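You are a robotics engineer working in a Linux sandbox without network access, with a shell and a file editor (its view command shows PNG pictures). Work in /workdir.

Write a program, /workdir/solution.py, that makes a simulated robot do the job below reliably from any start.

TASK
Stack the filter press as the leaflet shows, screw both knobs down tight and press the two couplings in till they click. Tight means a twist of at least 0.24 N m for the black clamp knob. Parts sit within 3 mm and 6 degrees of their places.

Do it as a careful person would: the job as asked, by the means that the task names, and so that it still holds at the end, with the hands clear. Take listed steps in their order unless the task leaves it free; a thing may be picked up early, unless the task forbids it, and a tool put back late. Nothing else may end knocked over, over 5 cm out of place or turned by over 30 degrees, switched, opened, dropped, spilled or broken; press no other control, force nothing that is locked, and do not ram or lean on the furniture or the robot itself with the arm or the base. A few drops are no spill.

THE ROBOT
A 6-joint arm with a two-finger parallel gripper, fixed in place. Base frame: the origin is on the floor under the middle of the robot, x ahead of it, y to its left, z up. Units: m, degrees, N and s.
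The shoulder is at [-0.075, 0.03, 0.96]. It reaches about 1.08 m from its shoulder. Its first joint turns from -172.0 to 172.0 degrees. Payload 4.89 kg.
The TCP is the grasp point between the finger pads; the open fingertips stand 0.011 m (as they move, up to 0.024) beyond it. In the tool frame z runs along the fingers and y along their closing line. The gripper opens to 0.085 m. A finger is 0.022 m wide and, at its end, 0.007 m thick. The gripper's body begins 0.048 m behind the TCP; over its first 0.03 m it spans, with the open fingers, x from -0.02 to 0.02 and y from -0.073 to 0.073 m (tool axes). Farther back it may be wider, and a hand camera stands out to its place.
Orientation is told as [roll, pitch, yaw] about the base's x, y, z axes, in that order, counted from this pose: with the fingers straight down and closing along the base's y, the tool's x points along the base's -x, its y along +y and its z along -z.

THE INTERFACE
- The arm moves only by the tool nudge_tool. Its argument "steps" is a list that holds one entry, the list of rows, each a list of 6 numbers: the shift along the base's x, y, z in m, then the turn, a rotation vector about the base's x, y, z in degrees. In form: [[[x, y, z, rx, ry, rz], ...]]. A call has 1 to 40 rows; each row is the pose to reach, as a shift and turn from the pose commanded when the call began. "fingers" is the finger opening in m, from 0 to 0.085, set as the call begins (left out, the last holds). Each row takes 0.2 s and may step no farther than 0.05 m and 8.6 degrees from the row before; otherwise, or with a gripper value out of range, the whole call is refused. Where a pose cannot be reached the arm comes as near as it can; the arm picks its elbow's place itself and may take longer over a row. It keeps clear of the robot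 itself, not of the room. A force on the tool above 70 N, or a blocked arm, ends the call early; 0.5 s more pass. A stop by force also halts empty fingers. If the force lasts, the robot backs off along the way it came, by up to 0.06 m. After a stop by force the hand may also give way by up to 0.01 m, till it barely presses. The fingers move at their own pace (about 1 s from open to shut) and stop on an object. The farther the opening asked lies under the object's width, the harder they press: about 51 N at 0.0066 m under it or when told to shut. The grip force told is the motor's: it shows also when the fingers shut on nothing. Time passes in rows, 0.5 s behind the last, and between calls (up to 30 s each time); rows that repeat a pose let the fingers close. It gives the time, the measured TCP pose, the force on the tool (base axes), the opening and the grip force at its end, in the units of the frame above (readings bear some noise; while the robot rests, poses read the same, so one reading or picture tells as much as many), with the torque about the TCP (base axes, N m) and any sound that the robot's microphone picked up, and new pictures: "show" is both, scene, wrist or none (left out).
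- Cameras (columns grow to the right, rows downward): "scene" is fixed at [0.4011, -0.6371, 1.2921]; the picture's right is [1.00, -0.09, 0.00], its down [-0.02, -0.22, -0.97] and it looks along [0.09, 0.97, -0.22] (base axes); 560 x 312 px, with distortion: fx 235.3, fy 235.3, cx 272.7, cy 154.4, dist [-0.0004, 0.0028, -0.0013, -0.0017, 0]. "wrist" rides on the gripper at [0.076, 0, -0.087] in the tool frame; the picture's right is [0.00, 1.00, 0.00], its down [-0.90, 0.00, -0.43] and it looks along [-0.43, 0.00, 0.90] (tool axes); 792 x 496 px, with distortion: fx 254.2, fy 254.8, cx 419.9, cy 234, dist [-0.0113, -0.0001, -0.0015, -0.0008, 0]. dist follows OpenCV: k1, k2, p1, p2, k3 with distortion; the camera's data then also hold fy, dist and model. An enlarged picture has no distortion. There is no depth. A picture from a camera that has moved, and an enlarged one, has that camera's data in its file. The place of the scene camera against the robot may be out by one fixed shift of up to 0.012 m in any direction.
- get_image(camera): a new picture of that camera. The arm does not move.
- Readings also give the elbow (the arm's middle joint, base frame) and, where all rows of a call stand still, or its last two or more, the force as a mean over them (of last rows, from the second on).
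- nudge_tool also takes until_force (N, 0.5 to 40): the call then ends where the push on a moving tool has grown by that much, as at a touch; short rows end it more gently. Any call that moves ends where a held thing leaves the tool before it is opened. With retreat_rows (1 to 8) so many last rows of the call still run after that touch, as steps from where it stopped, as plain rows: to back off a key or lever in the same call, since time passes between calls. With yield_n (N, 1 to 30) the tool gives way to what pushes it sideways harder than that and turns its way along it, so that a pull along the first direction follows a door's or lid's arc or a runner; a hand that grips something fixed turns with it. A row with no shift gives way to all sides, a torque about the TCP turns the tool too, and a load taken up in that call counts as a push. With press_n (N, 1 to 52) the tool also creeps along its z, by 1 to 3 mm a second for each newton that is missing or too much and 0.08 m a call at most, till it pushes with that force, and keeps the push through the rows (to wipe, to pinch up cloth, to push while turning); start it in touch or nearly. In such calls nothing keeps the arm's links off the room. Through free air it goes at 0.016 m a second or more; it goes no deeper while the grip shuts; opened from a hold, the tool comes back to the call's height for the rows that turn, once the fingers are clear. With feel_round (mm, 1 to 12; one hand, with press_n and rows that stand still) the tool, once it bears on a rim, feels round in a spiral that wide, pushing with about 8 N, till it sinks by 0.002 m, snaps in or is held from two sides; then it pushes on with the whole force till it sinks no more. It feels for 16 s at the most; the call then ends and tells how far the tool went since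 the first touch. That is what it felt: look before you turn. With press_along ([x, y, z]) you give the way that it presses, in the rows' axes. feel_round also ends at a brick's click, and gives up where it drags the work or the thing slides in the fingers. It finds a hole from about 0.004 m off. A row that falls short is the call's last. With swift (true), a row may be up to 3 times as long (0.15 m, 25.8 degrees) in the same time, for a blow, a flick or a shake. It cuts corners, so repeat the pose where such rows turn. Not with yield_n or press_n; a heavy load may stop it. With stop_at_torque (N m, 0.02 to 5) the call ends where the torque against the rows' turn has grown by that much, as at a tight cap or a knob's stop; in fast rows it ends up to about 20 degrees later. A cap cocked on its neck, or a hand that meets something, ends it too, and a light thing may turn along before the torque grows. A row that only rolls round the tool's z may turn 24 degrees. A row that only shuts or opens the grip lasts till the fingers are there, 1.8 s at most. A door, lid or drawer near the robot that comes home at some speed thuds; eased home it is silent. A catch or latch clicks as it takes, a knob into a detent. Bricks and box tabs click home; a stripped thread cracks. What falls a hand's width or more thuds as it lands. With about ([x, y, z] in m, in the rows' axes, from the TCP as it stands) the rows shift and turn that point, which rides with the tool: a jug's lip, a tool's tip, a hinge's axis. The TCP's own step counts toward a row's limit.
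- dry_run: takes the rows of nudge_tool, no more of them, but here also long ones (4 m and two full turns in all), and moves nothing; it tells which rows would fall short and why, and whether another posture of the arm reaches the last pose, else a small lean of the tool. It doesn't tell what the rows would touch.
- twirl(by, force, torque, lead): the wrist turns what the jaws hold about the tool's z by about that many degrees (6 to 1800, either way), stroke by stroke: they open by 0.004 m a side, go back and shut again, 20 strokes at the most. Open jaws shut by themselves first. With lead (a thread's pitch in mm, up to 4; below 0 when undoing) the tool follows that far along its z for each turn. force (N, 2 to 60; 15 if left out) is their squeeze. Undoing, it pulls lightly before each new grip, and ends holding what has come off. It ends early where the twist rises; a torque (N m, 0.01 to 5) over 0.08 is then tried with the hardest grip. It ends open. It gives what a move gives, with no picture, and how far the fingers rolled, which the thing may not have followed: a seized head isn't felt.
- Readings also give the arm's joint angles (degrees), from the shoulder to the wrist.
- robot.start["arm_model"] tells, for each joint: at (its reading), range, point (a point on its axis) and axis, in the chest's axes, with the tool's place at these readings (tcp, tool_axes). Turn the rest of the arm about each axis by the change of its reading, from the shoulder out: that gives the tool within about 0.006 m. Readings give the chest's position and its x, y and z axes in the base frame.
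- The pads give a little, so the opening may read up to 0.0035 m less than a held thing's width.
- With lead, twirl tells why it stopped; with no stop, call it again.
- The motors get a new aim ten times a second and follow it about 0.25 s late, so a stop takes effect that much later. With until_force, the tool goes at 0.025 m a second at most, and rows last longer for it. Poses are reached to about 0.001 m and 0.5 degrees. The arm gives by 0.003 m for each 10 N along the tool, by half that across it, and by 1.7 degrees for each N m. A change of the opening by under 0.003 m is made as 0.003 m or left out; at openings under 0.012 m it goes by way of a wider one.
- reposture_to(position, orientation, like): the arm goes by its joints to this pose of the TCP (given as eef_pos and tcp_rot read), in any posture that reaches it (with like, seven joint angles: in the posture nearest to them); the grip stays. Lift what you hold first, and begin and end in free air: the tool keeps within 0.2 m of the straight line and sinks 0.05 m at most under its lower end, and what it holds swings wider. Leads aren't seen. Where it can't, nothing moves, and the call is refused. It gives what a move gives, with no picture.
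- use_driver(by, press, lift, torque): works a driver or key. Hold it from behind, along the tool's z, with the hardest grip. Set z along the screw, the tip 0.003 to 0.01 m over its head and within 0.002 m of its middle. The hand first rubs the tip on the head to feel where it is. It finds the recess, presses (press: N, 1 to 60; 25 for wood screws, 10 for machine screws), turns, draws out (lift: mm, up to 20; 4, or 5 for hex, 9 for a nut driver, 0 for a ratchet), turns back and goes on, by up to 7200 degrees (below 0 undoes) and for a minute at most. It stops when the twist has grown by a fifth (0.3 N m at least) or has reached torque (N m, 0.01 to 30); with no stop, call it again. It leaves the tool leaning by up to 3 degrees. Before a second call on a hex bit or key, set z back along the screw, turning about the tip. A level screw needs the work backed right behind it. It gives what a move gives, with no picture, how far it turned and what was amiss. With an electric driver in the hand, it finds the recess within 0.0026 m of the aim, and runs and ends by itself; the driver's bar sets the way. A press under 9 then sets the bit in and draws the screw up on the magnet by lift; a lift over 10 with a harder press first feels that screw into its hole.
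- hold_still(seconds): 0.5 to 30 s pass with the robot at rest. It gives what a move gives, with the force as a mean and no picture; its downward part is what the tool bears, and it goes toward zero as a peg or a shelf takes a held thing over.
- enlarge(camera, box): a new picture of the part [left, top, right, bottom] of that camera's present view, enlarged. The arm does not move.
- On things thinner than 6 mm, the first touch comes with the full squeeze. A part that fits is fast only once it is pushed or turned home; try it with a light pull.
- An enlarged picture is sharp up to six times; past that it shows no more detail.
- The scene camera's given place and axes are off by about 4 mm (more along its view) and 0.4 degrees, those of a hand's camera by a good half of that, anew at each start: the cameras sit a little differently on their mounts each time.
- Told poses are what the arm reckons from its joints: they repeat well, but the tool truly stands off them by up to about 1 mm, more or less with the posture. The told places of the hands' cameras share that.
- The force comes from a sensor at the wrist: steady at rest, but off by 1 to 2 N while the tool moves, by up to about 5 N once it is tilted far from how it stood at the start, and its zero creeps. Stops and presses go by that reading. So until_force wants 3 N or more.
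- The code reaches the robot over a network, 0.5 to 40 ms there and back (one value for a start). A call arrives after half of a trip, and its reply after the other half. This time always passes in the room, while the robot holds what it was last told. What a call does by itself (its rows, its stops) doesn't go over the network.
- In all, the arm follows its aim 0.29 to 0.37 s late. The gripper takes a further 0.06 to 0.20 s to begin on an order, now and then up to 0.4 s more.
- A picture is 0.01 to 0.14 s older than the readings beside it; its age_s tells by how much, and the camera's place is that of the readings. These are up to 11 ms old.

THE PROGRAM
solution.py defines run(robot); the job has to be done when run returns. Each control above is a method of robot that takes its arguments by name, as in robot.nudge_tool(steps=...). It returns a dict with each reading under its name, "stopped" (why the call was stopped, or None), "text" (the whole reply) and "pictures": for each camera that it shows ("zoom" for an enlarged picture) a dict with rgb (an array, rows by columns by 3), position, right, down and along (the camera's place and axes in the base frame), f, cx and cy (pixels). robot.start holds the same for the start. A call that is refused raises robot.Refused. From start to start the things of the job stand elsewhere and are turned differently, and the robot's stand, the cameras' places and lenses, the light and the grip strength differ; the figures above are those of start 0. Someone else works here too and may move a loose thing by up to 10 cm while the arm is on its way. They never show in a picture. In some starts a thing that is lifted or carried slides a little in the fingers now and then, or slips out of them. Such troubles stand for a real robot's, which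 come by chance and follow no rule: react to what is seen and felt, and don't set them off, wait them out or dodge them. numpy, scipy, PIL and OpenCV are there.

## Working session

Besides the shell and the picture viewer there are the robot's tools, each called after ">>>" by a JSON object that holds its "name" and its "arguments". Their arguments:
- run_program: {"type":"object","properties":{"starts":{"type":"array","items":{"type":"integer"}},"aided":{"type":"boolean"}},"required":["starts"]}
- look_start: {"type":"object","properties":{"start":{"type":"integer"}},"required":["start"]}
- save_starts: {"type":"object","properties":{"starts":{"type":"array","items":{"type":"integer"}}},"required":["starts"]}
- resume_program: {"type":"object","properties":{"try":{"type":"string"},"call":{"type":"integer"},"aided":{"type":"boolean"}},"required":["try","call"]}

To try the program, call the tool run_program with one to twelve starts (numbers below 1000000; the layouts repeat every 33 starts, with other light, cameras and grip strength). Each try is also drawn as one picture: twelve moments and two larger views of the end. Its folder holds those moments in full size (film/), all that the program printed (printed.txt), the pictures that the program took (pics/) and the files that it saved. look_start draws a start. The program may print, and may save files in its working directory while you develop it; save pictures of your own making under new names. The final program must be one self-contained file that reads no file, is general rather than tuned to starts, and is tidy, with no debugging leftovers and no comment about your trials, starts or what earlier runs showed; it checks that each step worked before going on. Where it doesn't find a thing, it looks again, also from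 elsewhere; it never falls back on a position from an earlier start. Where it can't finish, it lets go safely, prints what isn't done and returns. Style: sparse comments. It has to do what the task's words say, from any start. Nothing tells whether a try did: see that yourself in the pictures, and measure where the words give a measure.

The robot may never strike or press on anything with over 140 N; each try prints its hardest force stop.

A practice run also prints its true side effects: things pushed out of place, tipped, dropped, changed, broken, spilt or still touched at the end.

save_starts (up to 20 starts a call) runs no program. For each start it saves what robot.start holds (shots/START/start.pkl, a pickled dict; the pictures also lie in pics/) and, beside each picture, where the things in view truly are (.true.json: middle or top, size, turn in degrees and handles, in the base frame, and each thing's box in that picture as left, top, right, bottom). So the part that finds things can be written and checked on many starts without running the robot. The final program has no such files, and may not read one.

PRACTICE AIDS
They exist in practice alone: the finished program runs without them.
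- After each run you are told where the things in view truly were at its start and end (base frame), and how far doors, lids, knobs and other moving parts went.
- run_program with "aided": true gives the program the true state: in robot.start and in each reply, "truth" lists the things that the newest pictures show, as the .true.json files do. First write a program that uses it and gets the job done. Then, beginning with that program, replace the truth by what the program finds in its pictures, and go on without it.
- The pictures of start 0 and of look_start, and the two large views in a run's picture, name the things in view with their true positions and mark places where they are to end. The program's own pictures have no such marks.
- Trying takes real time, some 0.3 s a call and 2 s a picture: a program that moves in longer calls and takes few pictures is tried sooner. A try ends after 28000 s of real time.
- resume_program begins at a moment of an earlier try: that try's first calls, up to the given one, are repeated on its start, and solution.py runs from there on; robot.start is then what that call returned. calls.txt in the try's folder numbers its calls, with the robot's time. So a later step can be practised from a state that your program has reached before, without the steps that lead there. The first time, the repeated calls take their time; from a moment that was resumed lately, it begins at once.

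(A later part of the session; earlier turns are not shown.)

>>> {"name": "run_program", "arguments": {"starts": [9,10,12,13,16,19,20,22,24,27], "aided": true}}

```text
start 9: the program ran to its end; ended at 1924 s after 653 calls; force stops 0; side effects: none; picture: runs/047_start9/film.png
truly, at the start (base frame, m): blue drain plate middle [0.421, 0.588, 0.745], turned -45.0 degrees; white filter pad middle [0.739, 0.377, 0.756], turned -43.0 degrees; yellow spacer frame middle [0.265, 0.546, 0.745], turned 22.0 degrees; blue drain plate middle [0.435, 0.413, 0.745], turned 126.0 degrees; black filter pad middle [0.8, 0.443, 0.756], turned -43.0 degrees; yellow spacer frame middle [0.433, 0.713, 0.745], turned 146.0 degrees; blue drain plate middle [0.548, 0.732, 0.745], turned -36.0 degrees; brown filter pad middle [0.678, 0.311, 0.756], turned -43.0 degrees; yellow spacer frame middle [0.397, 0.895, 0.745], turned 101.0 degrees; steel head plate middle [0.899, 0.349, 0.747], turned 158.0 degrees; white sleeve middle [0.57, 0.201, 0.751], turned 163.0 degrees; white sleeve middle [0.747, 0.149, 0.751], turned -143.0 degrees; black clamp knob middle [0.711, 0.596, 0.75], turned 115.0 degrees; black clamp knob middle [0.938, 0.504, 0.75], turned 62.0 degrees; red inlet coupling middle [0.556, 0.268, 0.748], turned -121.0 degrees; green outlet coupling middle [0.474, 0.517, 0.748], turned 23.0 degrees
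truly, at the end (base frame, m): blue drain plate middle [0.624, 0.54, 0.805], turned 135.0 degrees; white filter pad middle [0.625, 0.54, 0.788], turned -45.0 degrees; yellow spacer frame middle [0.624, 0.539, 0.795], turned -45.0 degrees; blue drain plate middle [0.435, 0.413, 0.745], turned 126.0 degrees; black filter pad middle [0.693, 0.592, 0.768], turned 18.0 degrees; yellow spacer frame middle [0.433, 0.713, 0.745], turned 146.0 degrees; blue drain plate middle [0.624, 0.539, 0.781], turned -45.0 degrees; brown filter pad middle [0.678, 0.311, 0.756], turned -43.0 degrees; yellow spacer frame middle [0.397, 0.895, 0.745], turned 101.0 degrees; steel head plate middle [0.899, 0.349, 0.747], turned 158.0 degrees; white sleeve middle [0.57, 0.201, 0.751], turned 163.0 degrees; white sleeve middle [0.747, 0.149, 0.751], turned -143.0 degrees; black clamp knob middle [0.708, 0.617, 0.75], turned 115.0 degrees; black clamp knob middle [0.938, 0.504, 0.75], turned 62.0 degrees; red inlet coupling middle [0.556, 0.268, 0.748], turned -121.0 degrees; green outlet coupling middle [0.474, 0.517, 0.748], turned 23.0 degrees
Trouble: injected drop
Trouble: the fingers missed the black pad
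Trouble: the fingers missed the black pad
Trouble: the black pad could not be taken where it lay
Trouble: the black pad could not be taken where it lay
Trouble: the knob is out of reach
Trouble: no black pad is in sight
Trouble: the knob is out of reach
Trouble: no black pad is in sight
Trouble: no black pad is in sight
Trouble: the black pad is out of reach
Trouble: no black pad is in sight
Trouble: no black pad is in sight
Trouble: no black pad is in sight
Not fitted: black pad, yellow frame, blue plate, brown pad, yellow frame, head plate, sleeve, sleeve, knob, knob, green coupling, red coupling

start 10: the program ran to its end; ended at 1602 s after 749 calls; force stops 0; side effects: none; picture: runs/047_start10/film.png
truly, at the start (base frame, m): blue drain plate middle [0.424, 0.516, 0.745], turned -55.0 degrees; white filter pad middle [0.757, 0.336, 0.756], turned -55.0 degrees; yellow spacer frame middle [0.217, 0.633, 0.745], turned 134.0 degrees; blue drain plate middle [0.548, 0.646, 0.745], turned 145.0 degrees; black filter pad middle [0.83, 0.388, 0.756], turned -55.0 degrees; yellow spacer frame middle [0.408, 0.343, 0.745], turned 67.0 degrees; blue drain plate middle [0.349, 0.731, 0.745], turned -84.0 degrees; brown filter pad middle [0.683, 0.284, 0.756], turned -55.0 degrees; yellow spacer frame middle [0.528, 0.844, 0.745], turned -17.0 degrees; steel head plate middle [0.746, 0.091, 0.747], turned 43.0 degrees; white sleeve middle [0.7, 0.148, 0.751], turned 140.0 degrees; white sleeve middle [0.556, 0.239, 0.751], turned -67.0 degrees; black clamp knob middle [0.668, 0.558, 0.75], turned 62.0 degrees; black clamp knob middle [0.911, 0.254, 0.75], turned -88.0 degrees; red inlet coupling middle [0.495, 0.303, 0.748], turned -175.0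 degrees; green outlet coupling middle [0.493, 0.554, 0.748], turned 39.0 degrees
truly, at the end (base frame, m): blue drain plate middle [0.624, 0.468, 0.829], turned 135.0 degrees; yellow spacer frame middle [0.625, 0.468, 0.819], turned -45.0 degrees; blue drain plate middle [0.624, 0.469, 0.805], turned 134.0 degrees; black filter pad middle [0.625, 0.468, 0.812], turned -45.0 degrees; yellow spacer frame middle [0.624, 0.469, 0.795], turned -45.0 degrees; blue drain plate middle [0.625, 0.469, 0.781], turned 135.0 degrees; yellow spacer frame middle [0.625, 0.468, 0.843], turned -45.0 degrees; steel head plate middle [0.624, 0.469, 0.855], turned -45.0 degrees; white sleeve middle [0.593, 0.5, 0.872], turned -174.0 degrees; white sleeve middle [0.656, 0.437, 0.873], turned -25.0 degrees; black clamp knob middle [0.656, 0.437, 0.894], turned 161.0 degrees; black clamp knob middle [0.593, 0.501, 0.894], turned -120.0 degrees; red inlet coupling middle [0.624, 0.469, 0.873], turned -150.0 degrees; green outlet coupling middle [0.582, 0.426, 0.783], turned 42.0 degrees; filter press base middle [0.616, 0.46, 0.817], turned -45.0 degrees; leaflet middle [0.819, 0.615, 0.873], turned -46.0 degrees
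Trouble: injected drop
Trouble: the yellow frame is not where it was
Trouble: injected drop
Trouble: injected drop
Trouble: injected drop
The filter press is assembled.

start 12: the program ran to its end; ended at 2923 s after 1332 calls; force stops 0; side effects: none; picture: runs/047_start12/film.png
truly, at the start (base frame, m): blue drain plate middle [0.329, 0.402, 0.745], turned 10.0 degrees; white filter pad middle [0.637, 0.393, 0.756], turned -50.0 degrees; yellow spacer frame middle [0.128, 0.515, 0.745], turned -105.0 degrees; blue drain plate middle [0.302, 0.541, 0.745], turned -147.0 degrees; black filter pad middle [0.706, 0.451, 0.756], turned -50.0 degrees; yellow spacer frame middle [0.282, 0.691, 0.745], turned -19.0 degrees; blue drain plate middle [0.463, 0.727, 0.745], turned -55.0 degrees; brown filter pad middle [0.568, 0.335, 0.756], turned -50.0 degrees; yellow spacer frame middle [0.329, 0.856, 0.745], turned 23.0 degrees; steel head plate middle [0.517, 0.205, 0.747], turned -25.0 degrees; white sleeve middle [0.916, 0.34, 0.751], turned 21.0 degrees; white sleeve middle [0.635, 0.178, 0.751], turned 52.0 degrees; black clamp knob middle [0.869, 0.468, 0.75], turned 65.0 degrees; black clamp knob middle [0.779, 0.307, 0.75], turned 98.0 degrees; red inlet coupling middle [0.582, 0.652, 0.748], turned -64.0 degrees; green outlet coupling middle [0.711, 0.34, 0.748], turned 172.0 degrees
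truly, at the end (base frame, m): blue drain plate middle [0.553, 0.539, 0.829], turned 135.0 degrees; yellow spacer frame middle [0.553, 0.539, 0.819], turned 135.0 degrees; blue drain plate middle [0.553, 0.539, 0.805], turned -45.0 degrees; yellow spacer frame middle [0.554, 0.539, 0.843], turned -45.0 degrees; blue drain plate middle [0.553, 0.54, 0.781], turned -45.0 degrees; brown filter pad middle [0.554, 0.539, 0.836], turned -45.0 degrees; yellow spacer frame middle [0.554, 0.54, 0.795], turned -45.0 degrees; steel head plate middle [0.553, 0.54, 0.855], turned -45.0 degrees; white sleeve middle [0.586, 0.508, 0.873], turned 131.0 degrees; white sleeve middle [0.521, 0.571, 0.873], turned 95.0 degrees; black clamp knob middle [0.585, 0.508, 0.894], turned -157.0 degrees; black clamp knob middle [0.522, 0.571, 0.894], turned 70.0 degrees; red inlet coupling middle [0.553, 0.54, 0.873], turned -150.0 degrees; green outlet coupling middle [0.511, 0.497, 0.783], turned -151.0 degrees; filter press base middle [0.545, 0.531, 0.817], turned -45.0 degrees; leaflet middle [0.739, 0.7, 0.873], turned -42.0 degrees
Trouble: something is in the way of the blue plate
Trouble: stopped in row 6: the held thing left the tool; the commanded pose is now the measured one
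Trouble: injected drop
Trouble: stopped in row 8: the held thing left the tool; the commanded pose is now the measured one
Trouble: injected drop
Trouble: stopped in row 4: the held thing left the tool; the commanded pose is now the measured one
Trouble: injected drop
Trouble: something is in the way of the blue plate
Trouble: something is in the way of the blue plate
Trouble: something is in the way of the blue plate
Trouble: something is in the way of the blue plate
Trouble: something is in the way of the blue plate
Trouble: the blue plate could not be taken where it lay
Trouble: the blue plate could not be taken where it lay
Trouble: stopped in row 16: the held thing left the tool; the commanded pose is now the measured one
Trouble: injected drop
Trouble: the knob is not where it was
Trouble: the knob is not where it was
Trouble: the knob could not be taken where it lay
Trouble: the knob could not be taken where it lay
Trouble: injected drop
The filter press is assembled.

start 13: the program ran to its end; ended at 1895 s after 912 calls; force stops 0; side effects: none; picture: runs/047_start13/film.png
truly, at the start (base frame, m): blue drain plate middle [0.374, 0.597, 0.745], turned 15.0 degrees; white filter pad middle [0.676, 0.377, 0.756], turned -45.0 degrees; yellow spacer frame middle [0.178, 0.726, 0.745], turned 133.0 degrees; blue drain plate middle [0.271, 0.491, 0.745], turned 109.0 degrees; black filter pad middle [0.74, 0.44, 0.756], turned -45.0 degrees; yellow spacer frame middle [0.272, 0.839, 0.745], turned -86.0 degrees; blue drain plate middle [0.596, 0.657, 0.745], turned 136.0 degrees; brown filter pad middle [0.612, 0.314, 0.756], turned -45.0 degrees; yellow spacer frame middle [0.477, 0.832, 0.745], turned -150.0 degrees; steel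 head plate middle [0.581, 0.154, 0.747], turned 24.0 degrees; white sleeve middle [0.665, 0.084, 0.751], turned 146.0 degrees; white sleeve middle [0.654, 0.225, 0.751], turned -66.0 degrees; black clamp knob middle [0.885, 0.358, 0.75], turned 170.0 degrees; black clamp knob middle [0.467, 0.308, 0.75], turned -79.0 degrees; red inlet coupling middle [0.51, 0.367, 0.748], turned 58.0 degrees; green outlet coupling middle [0.374, 0.736, 0.748], turned 46.0 degrees
truly, at the end (base frame, m): blue drain plate middle [0.554, 0.54, 0.781], turned -45.0 degrees; white filter pad middle [0.554, 0.54, 0.788], turned -45.0 degrees; yellow spacer frame middle [0.554, 0.539, 0.819], turned -45.0 degrees; blue drain plate middle [0.554, 0.539, 0.805], turned -45.0 degrees; black filter pad middle [0.553, 0.539, 0.812], turned -45.0 degrees; yellow spacer frame middle [0.554, 0.54, 0.795], turned 135.0 degrees; blue drain plate middle [0.554, 0.54, 0.829], turned 135.0 degrees; brown filter pad middle [0.554, 0.539, 0.836], turned -45.0 degrees; yellow spacer frame middle [0.554, 0.54, 0.843], turned 135.0 degrees; steel head plate middle [0.554, 0.54, 0.855], turned -45.0 degrees; white sleeve middle [0.585, 0.507, 0.873], turned -128.0 degrees; white sleeve middle [0.522, 0.571, 0.873], turned -25.0 degrees; black clamp knob middle [0.522, 0.571, 0.894], turned 178.0 degrees; black clamp knob middle [0.585, 0.508, 0.894], turned 91.0 degrees; red inlet coupling middle [0.554, 0.54, 0.873], turned -150.0 degrees; green outlet coupling middle [0.511, 0.497, 0.783], turned -150.0 degrees
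Trouble: injected drop
Trouble: stopped in row 12: the held thing left the tool; the commanded pose is now the measured one
Trouble: stopped in row 4: the held thing left the tool; the commanded pose is now the measured one
Trouble: injected drop
Trouble: the head plate is not where it was
Trouble: injected drop
Trouble: injected drop
Trouble: stopped in row 5: the held thing left the tool; the commanded pose is now the measured one
The filter press is assembled.

start 16: the program ran to its end; ended at 1733 s after 835 calls; force stops 1, the hardest at 70 N; side effects: none; picture: runs/047_start16/film.png
truly, at the start (base frame, m): blue drain plate middle [0.458, 0.479, 0.745], turned -42.0 degrees; white filter pad middle [0.796, 0.281, 0.756], turned -48.0 degrees; yellow spacer frame middle [0.356, 0.582, 0.745], turned -42.0 degrees; blue drain plate middle [0.578, 0.587, 0.745], turned -70.0 degrees; black filter pad middle [0.863, 0.341, 0.756], turned -48.0 degrees; yellow spacer frame middle [0.418, 0.647, 0.745], turned -44.0 degrees; blue drain plate middle [0.487, 0.71, 0.745], turned 148.0 degrees; brown filter pad middle [0.729, 0.222, 0.756], turned -48.0 degrees; yellow spacer frame middle [0.378, 0.297, 0.745], turned -153.0 degrees; steel head plate middle [0.789, 0.061, 0.747], turned 68.0 degrees; white sleeve middle [1.051, 0.276, 0.751], turned 89.0 degrees; black clamp knob middle [0.855, 0.17, 0.75], turned -132.0 degrees; black clamp knob middle [0.945, 0.26, 0.75], turned 88.0 degrees; red inlet coupling middle [0.496, 0.549, 0.748], turned 48.0 degrees; green outlet coupling middle [0.635, 0.224, 0.748], turned 80.0 degrees; coupling block middle [0.571, 0.345, 0.749], turned -45.0 degrees
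truly, at the end (base frame, m): blue drain plate middle [0.66, 0.433, 0.805], turned -45.0 degrees; white filter pad middle [0.66, 0.433, 0.788], turned -45.0 degrees; yellow spacer frame middle [0.659, 0.434, 0.819], turned 135.0 degrees; blue drain plate middle [0.66, 0.433, 0.781], turned 135.0 degrees; black filter pad middle [0.66, 0.434, 0.812], turned -45.0 degrees; yellow spacer frame middle [0.659, 0.434, 0.843], turned 135.0 degrees; blue drain plate middle [0.659, 0.433, 0.829], turned 135.0 degrees; brown filter pad middle [0.66, 0.433, 0.836], turned -45.0 degrees; yellow spacer frame middle [0.66, 0.433, 0.795], turned 135.0 degrees; steel head plate middle [0.66, 0.434, 0.855], turned -45.0 degrees; white sleeve middle [0.628, 0.465, 0.872], turned 158.0 degrees; white sleeve middle [0.692, 0.402, 0.873], turned 103.0 degrees; black clamp knob middle [0.628, 0.465, 0.894], turned -156.0 degrees; black clamp knob middle [0.692, 0.402, 0.894], turned 106.0 degrees; red inlet coupling middle [0.66, 0.434, 0.873], turned -150.0 degrees; green outlet coupling middle [0.617, 0.391, 0.783], turned -151.0 degrees
Trouble: injected drop
Trouble: injected drop
Trouble: stopped in row 6: the held thing left the tool; the commanded pose is now the measured one
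Trouble: injected drop
Trouble: stopped in row 5: the held thing left the tool; the commanded pose is now the measured one
Trouble: stopped in row 6: the held thing left the tool; the commanded pose is now the measured one
solution.py:1745: RuntimeWarning: invalid value encountered in arccos
  wrapm('pick_up',lambda j,r,b,t:f'{t.kind.name} direct={r} opening={j.arm.opening} F={j.arm.reply["grasp_force"]} lean={np.degrees(np.arccos(-j.arm.aim[2,2])):.0f} askew={t.askew/DEG:.0f}')
The filter press is assembled.

start 19: the program ran to its end; ended at 1824 s after 917 calls; force stops 1, the hardest at 70 N; side effects: none; picture: runs/047_start19/film.png
truly, at the start (base frame, m): blue drain plate middle [0.821, 0.081, 0.745], turned -173.0 degrees; white filter pad middle [0.866, -0.287, 0.756], turned -85.0 degrees; yellow spacer frame middle [0.619, -0.039, 0.745], turned 106.0 degrees; blue drain plate middle [0.662, 0.252, 0.745], turned 82.0 degrees; black filter pad middle [0.955, -0.279, 0.756], turned -85.0 degrees; yellow spacer frame middle [0.791, 0.261, 0.745], turned -151.0 degrees; blue drain plate middle [0.931, 0.054, 0.745], turned -83.0 degrees; brown filter pad middle [0.776, -0.295, 0.756], turned -85.0 degrees; yellow spacer frame middle [0.986, 0.187, 0.745], turned -19.0 degrees; steel head plate middle [0.629, -0.447, 0.747], turned 163.0 degrees; white sleeve middle [1.02, -0.422, 0.751], turned 103.0 degrees; white sleeve middle [0.849, -0.432, 0.751], turned -105.0 degrees; black clamp knob middle [0.793, -0.425, 0.75], turned 168.0 degrees; black clamp knob middle [0.92, -0.448, 0.75], turned 6.0 degrees; red inlet coupling middle [0.77, -0.19, 0.748], turned -127.0 degrees; green outlet coupling middle [0.68, -0.368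, 0.748], turned 80.0 degrees
truly, at the end (base frame, m): blue drain plate middle [0.873, -0.11, 0.781], turned 89.0 degrees; white filter pad middle [0.873, -0.11, 0.788], turned -90.0 degrees; yellow spacer frame middle [0.873, -0.11, 0.795], turned 90.0 degrees; blue drain plate middle [0.873, -0.11, 0.805], turned -90.0 degrees; black filter pad middle [0.873, -0.11, 0.812], turned -90.0 degrees; yellow spacer frame middle [0.873, -0.11, 0.819], turned 89.0 degrees; blue drain plate middle [0.873, -0.11, 0.829], turned -90.0 degrees; brown filter pad middle [0.873, -0.111, 0.836], turned -90.0 degrees; yellow spacer frame middle [0.873, -0.11, 0.843], turned -90.0 degrees; steel head plate middle [0.873, -0.111, 0.855], turned -90.0 degrees; white sleeve middle [0.874, -0.155, 0.873], turned 83.0 degrees; white sleeve middle [0.874, -0.065, 0.873], turned -71.0 degrees; black clamp knob middle [0.873, -0.065, 0.894], turned 143.0 degrees; black clamp knob middle [0.873, -0.155, 0.894], turned 10.0 degrees; red inlet coupling middle [0.873, -0.111, 0.873], turned 164.0 degrees; green outlet coupling middle [0.813, -0.11, 0.783], turned -111.0 degrees
Trouble: the yellow frame is not where it was
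Trouble: injected drop
Trouble: stopped in row 5: the held thing left the tool; the commanded pose is now the measured one
Trouble: injected drop
Trouble: stopped in row 25: the held thing left the tool; the commanded pose is now the measured one
Trouble: the green coupling is not where it was
The filter press is assembled.

start 20: the program ran to its end; ended at 882 s after 359 calls; force stops 0; side effects: none; picture: runs/047_start20/film.png
truly, at the start (base frame, m): blue drain plate middle [0.437, 0.578, 0.745], turned 135.0 degrees; white filter pad middle [0.795, 0.368, 0.756], turned -38.0 degrees; yellow spacer frame middle [0.287, 0.551, 0.745], turned -99.0 degrees; blue drain plate middle [0.526, 0.612, 0.745], turned -47.0 degrees; black filter pad middle [0.85, 0.439, 0.756], turned -38.0 degrees; yellow spacer frame middle [0.321, 0.722, 0.745], turned 154.0 degrees; blue drain plate middle [0.564, 0.711, 0.745], turned -43.0 degrees; brown filter pad middle [0.74, 0.296, 0.756], turned -38.0 degrees; yellow spacer frame middle [0.537, 0.871, 0.745], turned -29.0 degrees; steel head plate middle [0.636, 0.192, 0.747], turned 73.0 degrees; white sleeve middle [0.678, 0.099, 0.751], turned -89.0 degrees; black clamp knob middle [0.794, 0.189, 0.75], turned -48.0 degrees; black clamp knob middle [0.957, 0.347, 0.75], turned -103.0 degrees; red inlet coupling middle [0.445, 0.446, 0.748], turned -129.0 degrees; green outlet coupling middle [0.454, 0.709, 0.748], turned -152.0 degrees
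truly, at the end (base frame, m): blue drain plate middle [0.602, 0.505, 0.774], turned -17.0 degrees; white filter pad middle [0.795, 0.368, 0.756], turned -38.0 degrees; yellow spacer frame middle [0.287, 0.551, 0.745], turned -99.0 degrees; blue drain plate middle [0.526, 0.612, 0.745], turned -47.0 degrees; black filter pad middle [0.85, 0.439, 0.756], turned -38.0 degrees; yellow spacer frame middle [0.321, 0.722, 0.745], turned 154.0 degrees; blue drain plate middle [0.68, 0.594, 0.752], turned -44.0 degrees; brown filter pad middle [0.74, 0.296, 0.756], turned -38.0 degrees; yellow spacer frame middle [0.537, 0.871, 0.745], turned -29.0 degrees; steel head plate middle [0.636, 0.192, 0.747], turned 73.0 degrees; white sleeve middle [0.89, 0.25, 0.751], turned 48.0 degrees; white sleeve middle [0.678, 0.099, 0.751], turned -89.0 degrees; black clamp knob middle [0.794, 0.189, 0.75], turned -48.0 degrees; black clamp knob middle [0.957, 0.347, 0.75], turned -103.0 degrees; red inlet coupling middle [0.445, 0.446, 0.748], turned -129.0 degrees; green outlet coupling middle [0.454, 0.709, 0.748], turned -152.0 degrees
Trouble: injected drop
Trouble: stopped in row 15: the held thing left the tool; the commanded pose is now the measured one
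Trouble: the press is not where it was
Trouble: the press is not where it was
Trouble: the press is not where it was
Trouble: the press is not where it was
Trouble: the press is not where it was
Trouble: the press is not where it was
Trouble: the press is not where it was
Trouble: the press is not where it was
Trouble: the press is not where it was
Trouble: the press is not where it was
Trouble: the press is not where it was
Trouble: the press is not where it was
Not fitted: blue plate, white pad, yellow frame, blue plate, black pad, yellow frame, blue plate, brown pad, yellow frame, head plate, sleeve, sleeve, knob, knob, green coupling, red coupling

start 22: the program ran to its end; ended at 1766 s after 852 calls; force stops 0; side effects: none; picture: runs/047_start22/film.png
truly, at the start (base frame, m): blue drain plate middle [0.435, 0.542, 0.745], turned -42.0 degrees; white filter pad middle [0.734, 0.331, 0.756], turned -45.0 degrees; yellow spacer frame middle [0.269, 0.374, 0.745], turned 144.0 degrees; blue drain plate middle [0.217, 0.594, 0.745], turned 35.0 degrees; black filter pad middle [0.798, 0.395, 0.756], turned -45.0 degrees; yellow spacer frame middle [0.317, 0.67, 0.745], turned -38.0 degrees; blue drain plate middle [0.506, 0.598, 0.745], turned 130.0 degrees; brown filter pad middle [0.67, 0.267, 0.756], turned -45.0 degrees; yellow spacer frame middle [0.526, 0.804, 0.745], turned 100.0 degrees; steel head plate middle [0.766, 0.106, 0.747], turned -117.0 degrees; white sleeve middle [0.571, 0.125, 0.751], turned 22.0 degrees; white sleeve middle [0.62, 0.226, 0.751], turned -101.0 degrees; black clamp knob middle [0.956, 0.361, 0.75], turned 33.0 degrees; black clamp knob middle [0.857, 0.227, 0.75], turned 67.0 degrees; red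 inlet coupling middle [0.527, 0.304, 0.748], turned 39.0 degrees; green outlet coupling middle [0.574, 0.629, 0.748], turned -167.0 degrees
truly, at the end (base frame, m): blue drain plate middle [0.625, 0.469, 0.805], turned -45.0 degrees; yellow spacer frame middle [0.624, 0.468, 0.795], turned 135.0 degrees; blue drain plate middle [0.624, 0.469, 0.781], turned -45.0 degrees; black filter pad middle [0.624, 0.469, 0.812], turned -45.0 degrees; yellow spacer frame middle [0.624, 0.469, 0.819], turned 135.0 degrees; blue drain plate middle [0.624, 0.469, 0.829], turned -45.0 degrees; brown filter pad middle [0.624, 0.469, 0.836], turned -45.0 degrees; yellow spacer frame middle [0.624, 0.469, 0.843], turned -45.0 degrees; steel head plate middle [0.624, 0.469, 0.855], turned 135.0 degrees; white sleeve middle [0.656, 0.437, 0.873], turned 67.0 degrees; white sleeve middle [0.593, 0.5, 0.873], turned -45.0 degrees; black clamp knob middle [0.593, 0.501, 0.894], turned 10.0 degrees; black clamp knob middle [0.656, 0.437, 0.894], turned -69.0 degrees; red inlet coupling middle [0.624, 0.469, 0.873], turned -150.0 degrees; green outlet coupling middle [0.582, 0.426, 0.783], turned -152.0 degrees; filter press base middle [0.615, 0.46, 0.817], turned -45.0 degrees
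Trouble: injected drop
Trouble: the press is not where it was
Trouble: injected drop
Trouble: injected drop
Trouble: injected drop
Trouble: the knob is not where it was
The filter press is assembled.

start 24: the program ran to its end; ended at 1563 s after 759 calls; force stops 1, the hardest at 70 N; side effects: none; picture: runs/047_start24/film.png
truly, at the start (base frame, m): blue drain plate middle [0.304, 0.394, 0.745], turned 2.0 degrees; white filter pad middle [0.676, 0.314, 0.756], turned -48.0 degrees; yellow spacer frame middle [0.234, 0.569, 0.745], turned -37.0 degrees; blue drain plate middle [0.451, 0.61, 0.745], turned -43.0 degrees; black filter pad middle [0.743, 0.374, 0.756], turned -48.0 degrees; yellow spacer frame middle [0.306, 0.719, 0.745], turned -33.0 degrees; blue drain plate middle [0.517, 0.686, 0.745], turned -52.0 degrees; brown filter pad middle [0.609, 0.254, 0.756], turned -48.0 degrees; yellow spacer frame middle [0.465, 0.856, 0.745], turned -55.0 degrees; steel head plate middle [0.693, 0.172, 0.747], turned 50.0 degrees; white sleeve middle [0.442, 0.339, 0.751], turned -80.0 degrees; white sleeve middle [0.689, 0.529, 0.751], turned -29.0 degrees; black clamp knob middle [0.919, 0.465, 0.75], turned -63.0 degrees; black clamp knob middle [0.957, 0.339, 0.75], turned -92.0 degrees; red inlet coupling middle [0.334, 0.511, 0.748], turned -67.0 degrees; green outlet coupling middle [0.407, 0.486, 0.748], turned 16.0 degrees
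truly, at the end (base frame, m): blue drain plate middle [0.589, 0.504, 0.781], turned -45.0 degrees; white filter pad middle [0.589, 0.504, 0.788], turned -45.0 degrees; yellow spacer frame middle [0.59, 0.504, 0.795], turned 135.0 degrees; blue drain plate middle [0.589, 0.504, 0.805], turned 135.0 degrees; black filter pad middle [0.589, 0.504, 0.812], turned -45.0 degrees; yellow spacer frame middle [0.589, 0.504, 0.819], turned 135.0 degrees; blue drain plate middle [0.589, 0.504, 0.829], turned 135.0 degrees; brown filter pad middle [0.589, 0.504, 0.836], turned -45.0 degrees; yellow spacer frame middle [0.59, 0.504, 0.843], turned 135.0 degrees; steel head plate middle [0.589, 0.504, 0.855], turned -45.0 degrees; white sleeve middle [0.557, 0.536, 0.872], turned -68.0 degrees; white sleeve middle [0.621, 0.472, 0.873], turned -59.0 degrees; black clamp knob middle [0.621, 0.472, 0.894], turned -67.0 degrees; black clamp knob middle [0.557, 0.536, 0.894], turned -143.0 degrees; red inlet coupling middle [0.589, 0.504, 0.873], turned -150.0 degrees; green outlet coupling middle [0.547, 0.462, 0.783], turned 0.0 degrees
Trouble: injected drop
Trouble: injected drop
Trouble: injected drop
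Trouble: injected drop
The filter press is assembled.

start 27: the program ran to its end; ended at 2222 s after 1058 calls; force stops 2, the hardest at 87 N; side effects: none; picture: runs/047_start27/film.png
truly, at the start (base frame, m): blue drain plate middle [0.387, 0.41, 0.745], turned -138.0 degrees; white filter pad middle [0.746, 0.412, 0.756], turned -40.0 degrees; yellow spacer frame middle [0.26, 0.592, 0.745], turned -68.0 degrees; blue drain plate middle [0.524, 0.903, 0.745], turned 127.0 degrees; black filter pad middle [0.804, 0.481, 0.756], turned -40.0 degrees; yellow spacer frame middle [0.416, 0.695, 0.745], turned 134.0 degrees; blue drain plate middle [0.539, 0.684, 0.745], turned -42.0 degrees; brown filter pad middle [0.688, 0.343, 0.756], turned -40.0 degrees; yellow spacer frame middle [0.432, 0.85, 0.745], turned -60.0 degrees; steel head plate middle [0.538, 0.295, 0.747], turned 29.0 degrees; white sleeve middle [0.757, 0.265, 0.751], turned 174.0 degrees; white sleeve middle [0.693, 0.21, 0.751], turned 28.0 degrees; black clamp knob middle [0.951, 0.51, 0.75], turned -30.0 degrees; black clamp knob middle [0.789, 0.22, 0.75], turned 149.0 degrees; red inlet coupling middle [0.469, 0.584, 0.748], turned -176.0 degrees; green outlet coupling middle [0.498, 0.408, 0.748], turned -106.0 degrees
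truly, at the end (base frame, m): blue drain plate middle [0.625, 0.54, 0.781], turned 135.0 degrees; yellow spacer frame middle [0.625, 0.539, 0.819], turned -45.0 degrees; blue drain plate middle [0.625, 0.539, 0.829], turned -45.0 degrees; black filter pad middle [0.625, 0.54, 0.812], turned -45.0 degrees; yellow spacer frame middle [0.625, 0.539, 0.795], turned -45.0 degrees; blue drain plate middle [0.625, 0.54, 0.805], turned 135.0 degrees; yellow spacer frame middle [0.625, 0.539, 0.843], turned 135.0 degrees; steel head plate middle [0.624, 0.54, 0.855], turned -45.0 degrees; white sleeve middle [0.656, 0.508, 0.873], turned -129.0 degrees; white sleeve middle [0.592, 0.572, 0.873], turned 70.0 degrees; black clamp knob middle [0.656, 0.508, 0.894], turned 162.0 degrees; black clamp knob middle [0.593, 0.571, 0.894], turned -7.0 degrees; red inlet coupling middle [0.624, 0.54, 0.873], turned -151.0 degrees; green outlet coupling middle [0.582, 0.497, 0.783], turned -151.0 degrees; filter press base middle [0.616, 0.531, 0.817], turned -45.0 degrees; leaflet middle [0.788, 0.727, 0.873], turned -44.0 degrees
Trouble: injected drop
Trouble: the fingers missed the blue plate
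Trouble: stopped in row 9: the held thing left the tool; the commanded pose is now the measured one
Trouble: injected drop
Trouble: the knob is not where it was
Trouble: injected drop
Trouble: something is in the way of the knob
Trouble: something is in the way of the knob
Trouble: the knob could not be taken where it lay
Trouble: the knob could not be taken where it lay
Trouble: stopped in row 5: the held thing left the tool; the commanded pose is now the measured one
The filter press is assembled.
```

```bash
cd /workdir; grep -v "^ *UNKNOWN" runs/047_start20/log.txt | cut -c1-200 | head -60; ls runs/047_start20/pics | grep wrist.png | tr '\n' ' '
```

```text
--- #0 take_stock 0 blue plate
#52 t71 s0 calibrate floor 0.7400 mount [ 77.08   0.16 -87.66]
#64 t92 s0 survey cpu 23 leaflets [1.0] loose 16/16 blu0.97 blu0.97 blu0.95 whi0.84 yel0.97 yel0.95 yel0.94 bla0.72 bro0.86 hea0.91 sle0.88 sle0.84 kno0.81 kno0.77 gre0.70 red0.73
--- #64 fit_next 0 blue plate
#68   measure blue plate q0.98 d=[ 0.82  0.26 -0.08] r=[ 0.    0.   -0.25] err [ 0.34 -0.42 -0.08]
#71 t131 s0 lower short 0.0 F=[ 0.2  0.4 -0.1] d=[ 0.36  0.02 -0.44] r=[ 0.    0.   -0.19]
#75 t135 s0 measure_held blue plate q0.93 d=[-0.25  0.18  0.15] r=[-0.04 -0.39  0.22] err [ 0.52 -0.34  0.07]
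#75 t135 s0 pick_up blue plate direct=True opening=0.056 F=20.8 lean=0 askew=0
#77 INJECT blue plate at press frame [ 43.45  59.53 180.57]
TROUBLE injected drop
--- #78 take_stock 0 blue plate
#94 t167 s0 survey cpu 21 leaflets [0.98] loose 16/16 blu0.96 blu0.96 blu0.66 whi0.83 yel0.97 yel0.94 yel0.92 bla0.77 bro0.82 hea0.92 sle0.89 sle0.88 kno0.82 kno0.79 gre0.70 red0.74
--- #94 fit_next 0 blue plate
#98   measure blue plate q0.97 d=[ 0.54 -0.39 -0.17] r=[0.   0.   0.46] err [ 0.05 -0.1  -0.17]
#101 t204 s0 lower short 0.0 F=[-0.2 -0.2  0.2] d=[-0.15 -0.1  -0.15] r=[0.   0.   0.21]
#105 t208 s0 measure_held blue plate q0.88 d=[-0.23  0.03 -0.04] r=[-0.38 -0.12  0.12] err [-0.   -0.14 -0.03]
#105 t208 s0 pick_up blue plate direct=True opening=0.056 F=22.0 lean=0 askew=0
      #108 nudge_tool stop=stopped in row 15: the held thing left the tool; the commanded pose is [] p=[0.659, 0.5038, 0.9358] F=[-0.2, 0.0, 0.1] open=0.0513 
TROUBLE stopped in row 15: the held thing left the tool; the commanded pose is now the measured one
--- #108 take_stock 0 blue plate
#124 t245 s0 survey cpu 21 leaflets [1.0] loose 15/16 blu0.96 blu0.70 whi0.87 yel0.97 yel0.95 yel0.94 bla0.76 bro0.83 hea0.90 sle0.90 sle0.84 kno0.82 kno0.77 gre0.73 red0.75
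#128   measure press NONE
TROUBLE the press is not where it was
--- #128 take_stock 0 blue plate
#143 t297 s0 survey cpu 23 leaflets [1.0] loose 15/16 blu0.95 blu0.65 whi0.75 yel0.96 yel0.95 yel0.95 bla0.73 bro0.85 hea0.93 sle0.90 sle0.89 kno0.85 kno0.79 gre0.66 red0.77
#152 t331 s0 inspect blue plate q0.65 tilt 0 at [679.11 593.42 745.  ] err [-0.89 -0.58 -7.  ] true tilt 15 -> blue plate q0.97 tilt 15 at [679.52 594.21 752.13] err [-0.48  0.21  0.13] true tilt 15
#156   measure press NONE
TROUBLE the press is not where it was
--- #156 take_stock 0 blue plate
#171 t363 s0 survey cpu 24 leaflets [1.0] loose 15/16 blu0.96 blu0.68 whi0.83 yel0.95 yel0.93 yel0.92 bla0.70 bro0.81 hea0.91 sle0.92 sle0.89 kno0.80 kno0.78 gre0.71 red0.76
#175   measure press NONE
TROUBLE the press is not where it was
--- #175 take_stock 0 blue plate
#190 t417 s0 survey cpu 21 leaflets [1.0] loose 15/16 blu0.97 blu0.66 whi0.83 yel0.98 yel0.95 yel0.93 bla0.73 bro0.83 hea0.89 sle0.89 sle0.85 kno0.83 kno0.80 gre0.71 red0.71
#194   measure press NONE
TROUBLE the press is not where it was
--- #194 take_stock 0 blue plate
#209 t469 s0 survey cpu 22 leaflets [0.99] loose 15/16 blu0.89 blu0.65 whi0.85 yel0.95 yel0.95 yel0.93 bla0.73 bro0.85 hea0.92 sle0.89 sle0.87 kno0.86 kno0.80 gre0.67 red0.75
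#218 t502 s0 inspect blue plate q0.65 tilt 0 at [680.05 593.83 745.  ] err [ 0.05 -0.17 -7.  ] true tilt 15 -> blue plate q0.92 tilt 15 at [679.34 594.14 752.01] err [-0.66  0.14  0.01] true tilt 15
#222   measure press NONE
TROUBLE the press is not where it was
--- #222 take_stock 0 blue plate
#237 t534 s0 survey cpu 22 leaflets [0.98] loose 15/16 blu0.97 blu0.70 whi0.85 yel0.98 yel0.93 yel0.93 bla0.78 bro0.83 hea0.93 sle0.92 sle0.88 kno0.82 kno0.81 gre0.72 red0.79
#241   measure press NONE
TROUBLE the press is not where it was
--- #241 take_stock 0 blue plate
#256 t587 s0 survey cpu 22 leaflets [0.99] loose 15/16 blu0.96 blu0.67 whi0.87 yel0.98 yel0.96 yel0.93 bla0.72 bro0.85 hea0.92 sle0.88 sle0.83 kno0.81 kno0.79 gre0.74 red0.75
#260   measure press NONE
TROUBLE the press is not where it was
--- #260 take_stock 0 blue plate
#275 t639 s0 survey cpu 24 leaflets [1.0] loose 15/16 blu0.94 blu0.70 whi0.77 yel0.97 yel0.95 yel0.93 bla0.74 bro0.78 hea0.88 sle0.86 sle0.82 kno0.79 kno0.76 gre0.67 red0.72
#279   measure press NONE
TROUBLE the press is not where it was
--- #279 take_stock 0 blue plate
#294 t694 s0 survey cpu 22 leaflets [0.97] loose 15/16 blu0.96 blu0.69 whi0.85 yel0.97 yel0.93 yel0.90 bla0.73 bro0.82 hea0.92 sle0.92 sle0.88 kno0.83 kno0.81 gre0.69 red0.77
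#298   measure press NONE
TROUBLE the press is not where it was
--- #298 take_stock 0 blue plate
#313 t746 s0 survey cpu 20 leaflets [1.0] loose 15/16 blu0.98 blu0.66 whi0.85 yel0.98 yel0.96 yel0.93 bla0.72 bro0.85 hea0.92 sle0.92 sle0.88 kno0.86 kno0.78 gre0.72 red0.73
#317   measure press NONE
000_wrist.png 006_wrist.png 008_wrist.png 011_wrist.png 014_wrist.png 018_wrist.png 021_wrist.png 025_wrist.png 028_wrist.png 032_wrist.png 035_wrist.png 039_wrist.png 042_wrist.png 046_wrist.png 049_wrist.png 053_wrist.png 056_wrist.png 060_wrist.png 064_wrist.png 066_wrist.png 069_wrist.png 071_wrist.png 074_wrist.png 076_wrist.png 081_wrist.png 089_wrist.png 101_wrist.png 103_wrist.png 105_wrist.png 108_wrist.png 110_wrist.png 112_wrist.png 116_wrist.png 124_wrist.png 136_wrist.png 138_wrist.png 140_wrist.png 142_wrist.png 145_wrist.png 147_wrist.png 151_wrist.png 157_wrist.png 159_wrist.png 162_wrist.png 164_wrist.png 166_wrist.png 168_wrist.png 171_wrist.png 174_wrist.png 177_wrist.png 181_wrist.png 188_wrist.png 190_wrist.png 192_wrist.png 194_wrist.png 197_wrist.png 199_wrist.png 203_wrist.png 209_wrist.png 211_wrist.png 213_wrist.png 215_wrist.png 218_wrist.png 220_wrist.png 224_wrist.png 230_wrist.png 232_wrist.png 234_wrist.png 236_wrist.png 238_wrist.png 241_wrist.png 244_wrist.png 247_wrist.png 250_wrist.png 254_wrist.png 260_wrist.png 263_wrist.png 265_wrist.png 267_wrist.png 269_wrist.png 271_wrist.png 275_wrist.png 281_wrist.png 283_wrist.png 285_wrist.png 287_wrist.png 289_wrist.png 291_wrist.png 295_wrist.png 301_wrist.png 303_wrist.png 305_wrist.png 307_wrist.png 309_wrist.png 311_wrist.png 315_wrist.png 321_wrist.png 323_wrist.png 325_wrist.png 327_wrist.png 329_wrist.png 331_wrist.png 335_wrist.png 341_wrist.png 343_wrist.png 345_wrist.png 347_wrist.png 349_wrist.png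 351_wrist.png 355_wrist.png 361_wrist.png 363_wrist.png 365_wrist.png 367_wrist.png 369_wrist.png 371_wrist.png 375_wrist.png 381_wrist.png 383_wrist.png 385_wrist.png 387_wrist.png 389_wrist.png 391_wrist.png 395_wrist.png 
```

```bash
cd /workdir && grep -v "^ *UNKNOWN" runs/047_start9/log.txt | grep -v "sight\|press q\|take_stock" | cut -c1-220 | awk '/INJECT/{on=1} on' | head -70
```

```text
#179 INJECT black pad at press frame [ 81.02 -68.5  126.05]
TROUBLE injected drop
#196 t317 s4 survey cpu 20 leaflets [1.0] loose 11/12 yel0.96 yel0.94 blu0.93 bro0.82 hea0.81 sle0.88 sle0.88 kno0.81 kno0.61 gre0.68 red0.77
#205 t348 s4 inspect knob q0.61 tilt 0 at [711.68 596.07 750.87] err [0.68 0.07 0.87] true tilt 0 -> knob q0.68 tilt 0 at [711.34 596.17 750.87] err [0.34 0.17 0.87] true tilt 0
#217 t389 s4 inspect black pad q0.85 tilt 20 at [729.44 547.98 753.77] err [ 0.44 -0.02 -0.23] true tilt 19 -> black pad q0.96 tilt 20 at [729.25 547.81 754.51] err [ 0.25 -0.19  0.51] true tilt 19
#217 STRAYS missing ['black pad'] cpu 21 found 1
#221   measure black pad q0.99 d=[ 0.06  0.15 -1.  ] r=[-0.59  0.77 -0.05] err [ 0.33 -0.02 -0.48]
#221 grasp cost 34.9 w69 h0.0 lean -23
      #224 nudge_tool stop=stopped in row 9: the force on the tool changed by as much as was aske [] p=[0.7357, 0.537, 0.768] F=[0.1, 0.4, 2.4] open=0.0848 
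#224 t407 s4 lower short 9.1 F=[0.1 0.4 2.4] d=[-0.21 -2.46  9.13] r=[-0.23  0.11 -0.21]
   opening 0.0659 F 0.1
TROUBLE the fingers missed the black pad
#243 t442 s4 survey cpu 23 leaflets [1.0] loose 10/12 yel0.91 yel0.88 blu0.95 bro0.84 hea0.78 sle0.89 sle0.88 kno0.82 gre0.72 red0.74
#258 t500 s4 inspect black pad q0.85 tilt 20 at [729.07 548.06 754.48] err [0.07 0.06 0.48] true tilt 19 -> black pad q0.90 tilt 19 at [729.28 547.96 754.19] err [ 0.28 -0.04  0.19] true tilt 19
#264 t515 s4 inspect knob q0.88 tilt 3 at [711.46 597.02 750.37] err [0.46 1.02 0.37] true tilt 0 -> knob q0.90 tilt 1 at [711.4  595.75 752.22] err [ 0.4  -0.25  2.22] true tilt 0
#264 STRAYS missing ['black pad', 'knob'] cpu 27 found 2
#268   measure black pad q0.95 d=[ 0.23 -0.38  0.19] r=[ 1.19 -0.75 -0.1 ] err [ 0.49 -0.45  0.37]
#268 grasp cost 35.4 w69 h0.0 lean 30
      #271 nudge_tool stop=stopped in row 8: the force on the tool changed by as much as was aske [] p=[0.7369, 0.535, 0.7697] F=[0.6, 1.0, 2.7] open=0.0848 
#271 t532 s4 lower short 9.1 F=[0.6 1.  2.7] d=[-0.67 -3.03  9.08] r=[ 0.06 -0.28  0.27]
   opening 0.0659 F 0.1
TROUBLE the fingers missed the black pad
#289 t564 s4 survey cpu 21 leaflets [0.98] loose 11/12 yel0.93 yel0.91 blu0.93 bro0.82 hea0.83 sle0.87 sle0.83 kno0.75 kno0.60 gre0.68 red0.77
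#298 t596 s4 inspect knob q0.60 tilt 0 at [711.55 596.02 750.87] err [0.55 0.02 0.87] true tilt 0 -> NONE
#313 t641 s4 inspect black pad q0.86 tilt 20 at [729.31 548.21 754.05] err [0.31 0.21 0.05] true tilt 19 -> black pad q0.91 tilt 18 at [729.16 547.81 754.11] err [ 0.16 -0.19  0.11] true tilt 19
#319 t655 s4 inspect knob q0.86 tilt 0 at [711.65 596.16 750.71] err [0.65 0.16 0.71] true tilt 0 -> knob q0.89 tilt 0 at [711.78 595.91 750.87] err [ 0.78 -0.09  0.87] true tilt 0
#319 STRAYS missing ['black pad', 'knob'] cpu 29 found 2
   PUSH black pad askew 18 at [729.16 547.81 754.11] spot [ 27.47 -58.91 -12.74] shift [-25.36  54.38   0.  ] lean 0 wary 0.008 cpu 0.3
#323   measure black pad q0.93 d=[0.23 0.74 0.43] r=[ 1.14 -0.91 -0.38] err [0.36 0.51 0.52]
#324 t674 s4 lower short 0.0 F=[-0.1 -0.4  2. ] d=[-0.03 -0.1   0.49] r=[-0.09 -0.04  0.2 ]
TROUBLE the black pad could not be taken where it lay
#343 t712 s4 survey cpu 21 leaflets [1.0] loose 10/12 yel0.91 yel0.91 blu0.88 bro0.82 hea0.80 sle0.91 sle0.90 kno0.75 gre0.68 red0.78
#358 t767 s4 inspect black pad q0.78 tilt 35 at [703.68 573.89 758.39] err [-0.32  0.89  0.39] true tilt 36 -> black pad q0.94 tilt 36 at [703.7  573.43 758.44] err [-0.3   0.43  0.44] true tilt 36
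#361 t792 s4 inspect knob q0.70 tilt 3 at [711.76 597.97 749.45] err [ 0.76 -0.03 -0.55] true tilt 0 -> NONE
#364 t823 s4 inspect knob q0.63 tilt 142 at [733.27 926.81 757.68] FALSE -> knob q0.65 tilt 37 at [736.34 909.92 754.75] FALSE
#364 STRAYS missing ['black pad', 'knob'] cpu 73 found 2
   PUSH black pad askew 36 at [703.7  573.43 758.44] spot [ 31.53 -47.05 -14.57] shift [-20.52  56.38   0.  ] lean 0 wary 0.008 cpu 0.0
#368   measure black pad q0.89 d=[0.01 0.2  0.02] r=[-0.25  0.1  -0.14] err [-0.29  0.65  0.46]
#369 t845 s4 lower short 0.0 F=[0.3 0.5 1.1] d=[0.25 0.31 0.19] r=[ 0.06  0.13 -0.2 ]
TROUBLE the black pad could not be taken where it lay
#388 t884 s4 survey cpu 19 leaflets [1.0] loose 10/12 yel0.93 yel0.86 blu0.93 bro0.83 hea0.80 sle0.91 sle0.90 kno0.78 gre0.70 red0.76
#397 t944 s4 inspect knob q0.60 tilt 36 at [988.68 679.06 754.23] FALSE -> knob q0.71 tilt 82 at [974.66 681.94 758.44] FALSE
#397 STRAYS missing ['black pad', 'knob'] cpu 80 found 1
TROUBLE the knob is out of reach
#412 t974 s4 survey cpu 19 leaflets [0.98] loose 10/12 yel0.93 yel0.91 blu0.89 bro0.85 hea0.82 sle0.88 sle0.87 kno0.79 gre0.69 red0.77
#418 STRAYS missing ['black pad', 'knob'] cpu 104 found 0
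--- #418 fit_next 4 black pad
#433 t1053 s4 survey cpu 19 leaflets [0.99] loose 10/12 yel0.93 yel0.92 blu0.94 bro0.82 hea0.85 sle0.89 sle0.86 kno0.73 gre0.70 red0.75
#448 t1119 s4 inspect knob q0.57 tilt 1 at [707.88 616.78 750.19] err [-0.12 -0.22  0.19] true tilt 0 -> NONE
#454 t1152 s4 inspect knob q0.69 tilt 136 at [1037.33  219.46  756.84] FALSE -> NONE
#460 t1170 s4 inspect knob q0.62 tilt 136 at [920.37 102.16 756.29] FALSE -> NONE
#466 t1193 s4 inspect knob q0.68 tilt 136 at [977.46 159.13 756.48] FALSE -> NONE
#469 t1210 s4 inspect knob q0.59 tilt 147 at [740.04 928.64 759.93] FALSE -> knob q0.64 tilt 98 at [735.68 912.77 762.85] FALSE
#469 STRAYS missing ['black pad', 'knob'] cpu 115 found 1
TROUBLE the knob is out of reach
#484 t1244 s4 survey cpu 22 leaflets [1.0] loose 10/12 yel0.92 yel0.91 blu0.96 bro0.84 hea0.78 sle0.92 sle0.84 kno0.80 gre0.71 red0.76
#490 STRAYS missing ['black pad', 'knob'] cpu 101 found 0
--- #490 fit_next 4 black pad
#505 t1327 s4 survey cpu 21 leaflets [0.98] loose 10/12 yel0.91 yel0.91 blu0.92 bro0.83 hea0.84 sle0.89 sle0.82 kno0.75 gre0.66 red0.77
#511 STRAYS missing ['black pad', 'knob'] cpu 95 found 0
--- #511 fit_next 4 black pad
#526 t1408 s4 survey cpu 21 leaflets [1.0] loose 11/12 yel0.92 yel0.92 blu0.88 bro0.82 hea0.78 sle0.90 sle0.88 kno0.79 kno0.63 gre0.64 red0.77
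#535 t1440 s4 inspect knob q0.63 tilt 0 at [707.47 617.19 750.87] err [-0.53  0.19  0.87] true tilt 0 -> NONE
#544 t1488 s4 inspect black pad q0.66 tilt 35 at [726.89 922.24 771.88] FALSE -> NONE
#547 t1492 s4 inspect black pad q0.71 tilt 37 at [700.48 905.43 771.26] FALSE -> black pad q0.72 tilt 37 at [700.1  905.9  771.44] FALSE
#556 t1515 s4 inspect knob q0.64 tilt 1 at [707.41 617.04 750.77] err [-0.59  0.04  0.77] true tilt 0 -> NONE
#559 t1546 s4 inspect knob q0.60 tilt 36 at [709.51 924.11 770.09] FALSE -> knob q0.64 tilt 143 at [712.51 920.24 768.76] FALSE
#559 STRAYS missing ['black pad', 'knob'] cpu 104 found 2
TROUBLE the black pad is out of reach
#574 t1580 s4 survey cpu 20 leaflets [1.0] loose 10/12 yel0.93 yel0.89 blu0.96 bro0.82 hea0.81 sle0.90 sle0.86 kno0.81 gre0.72 red0.75
```

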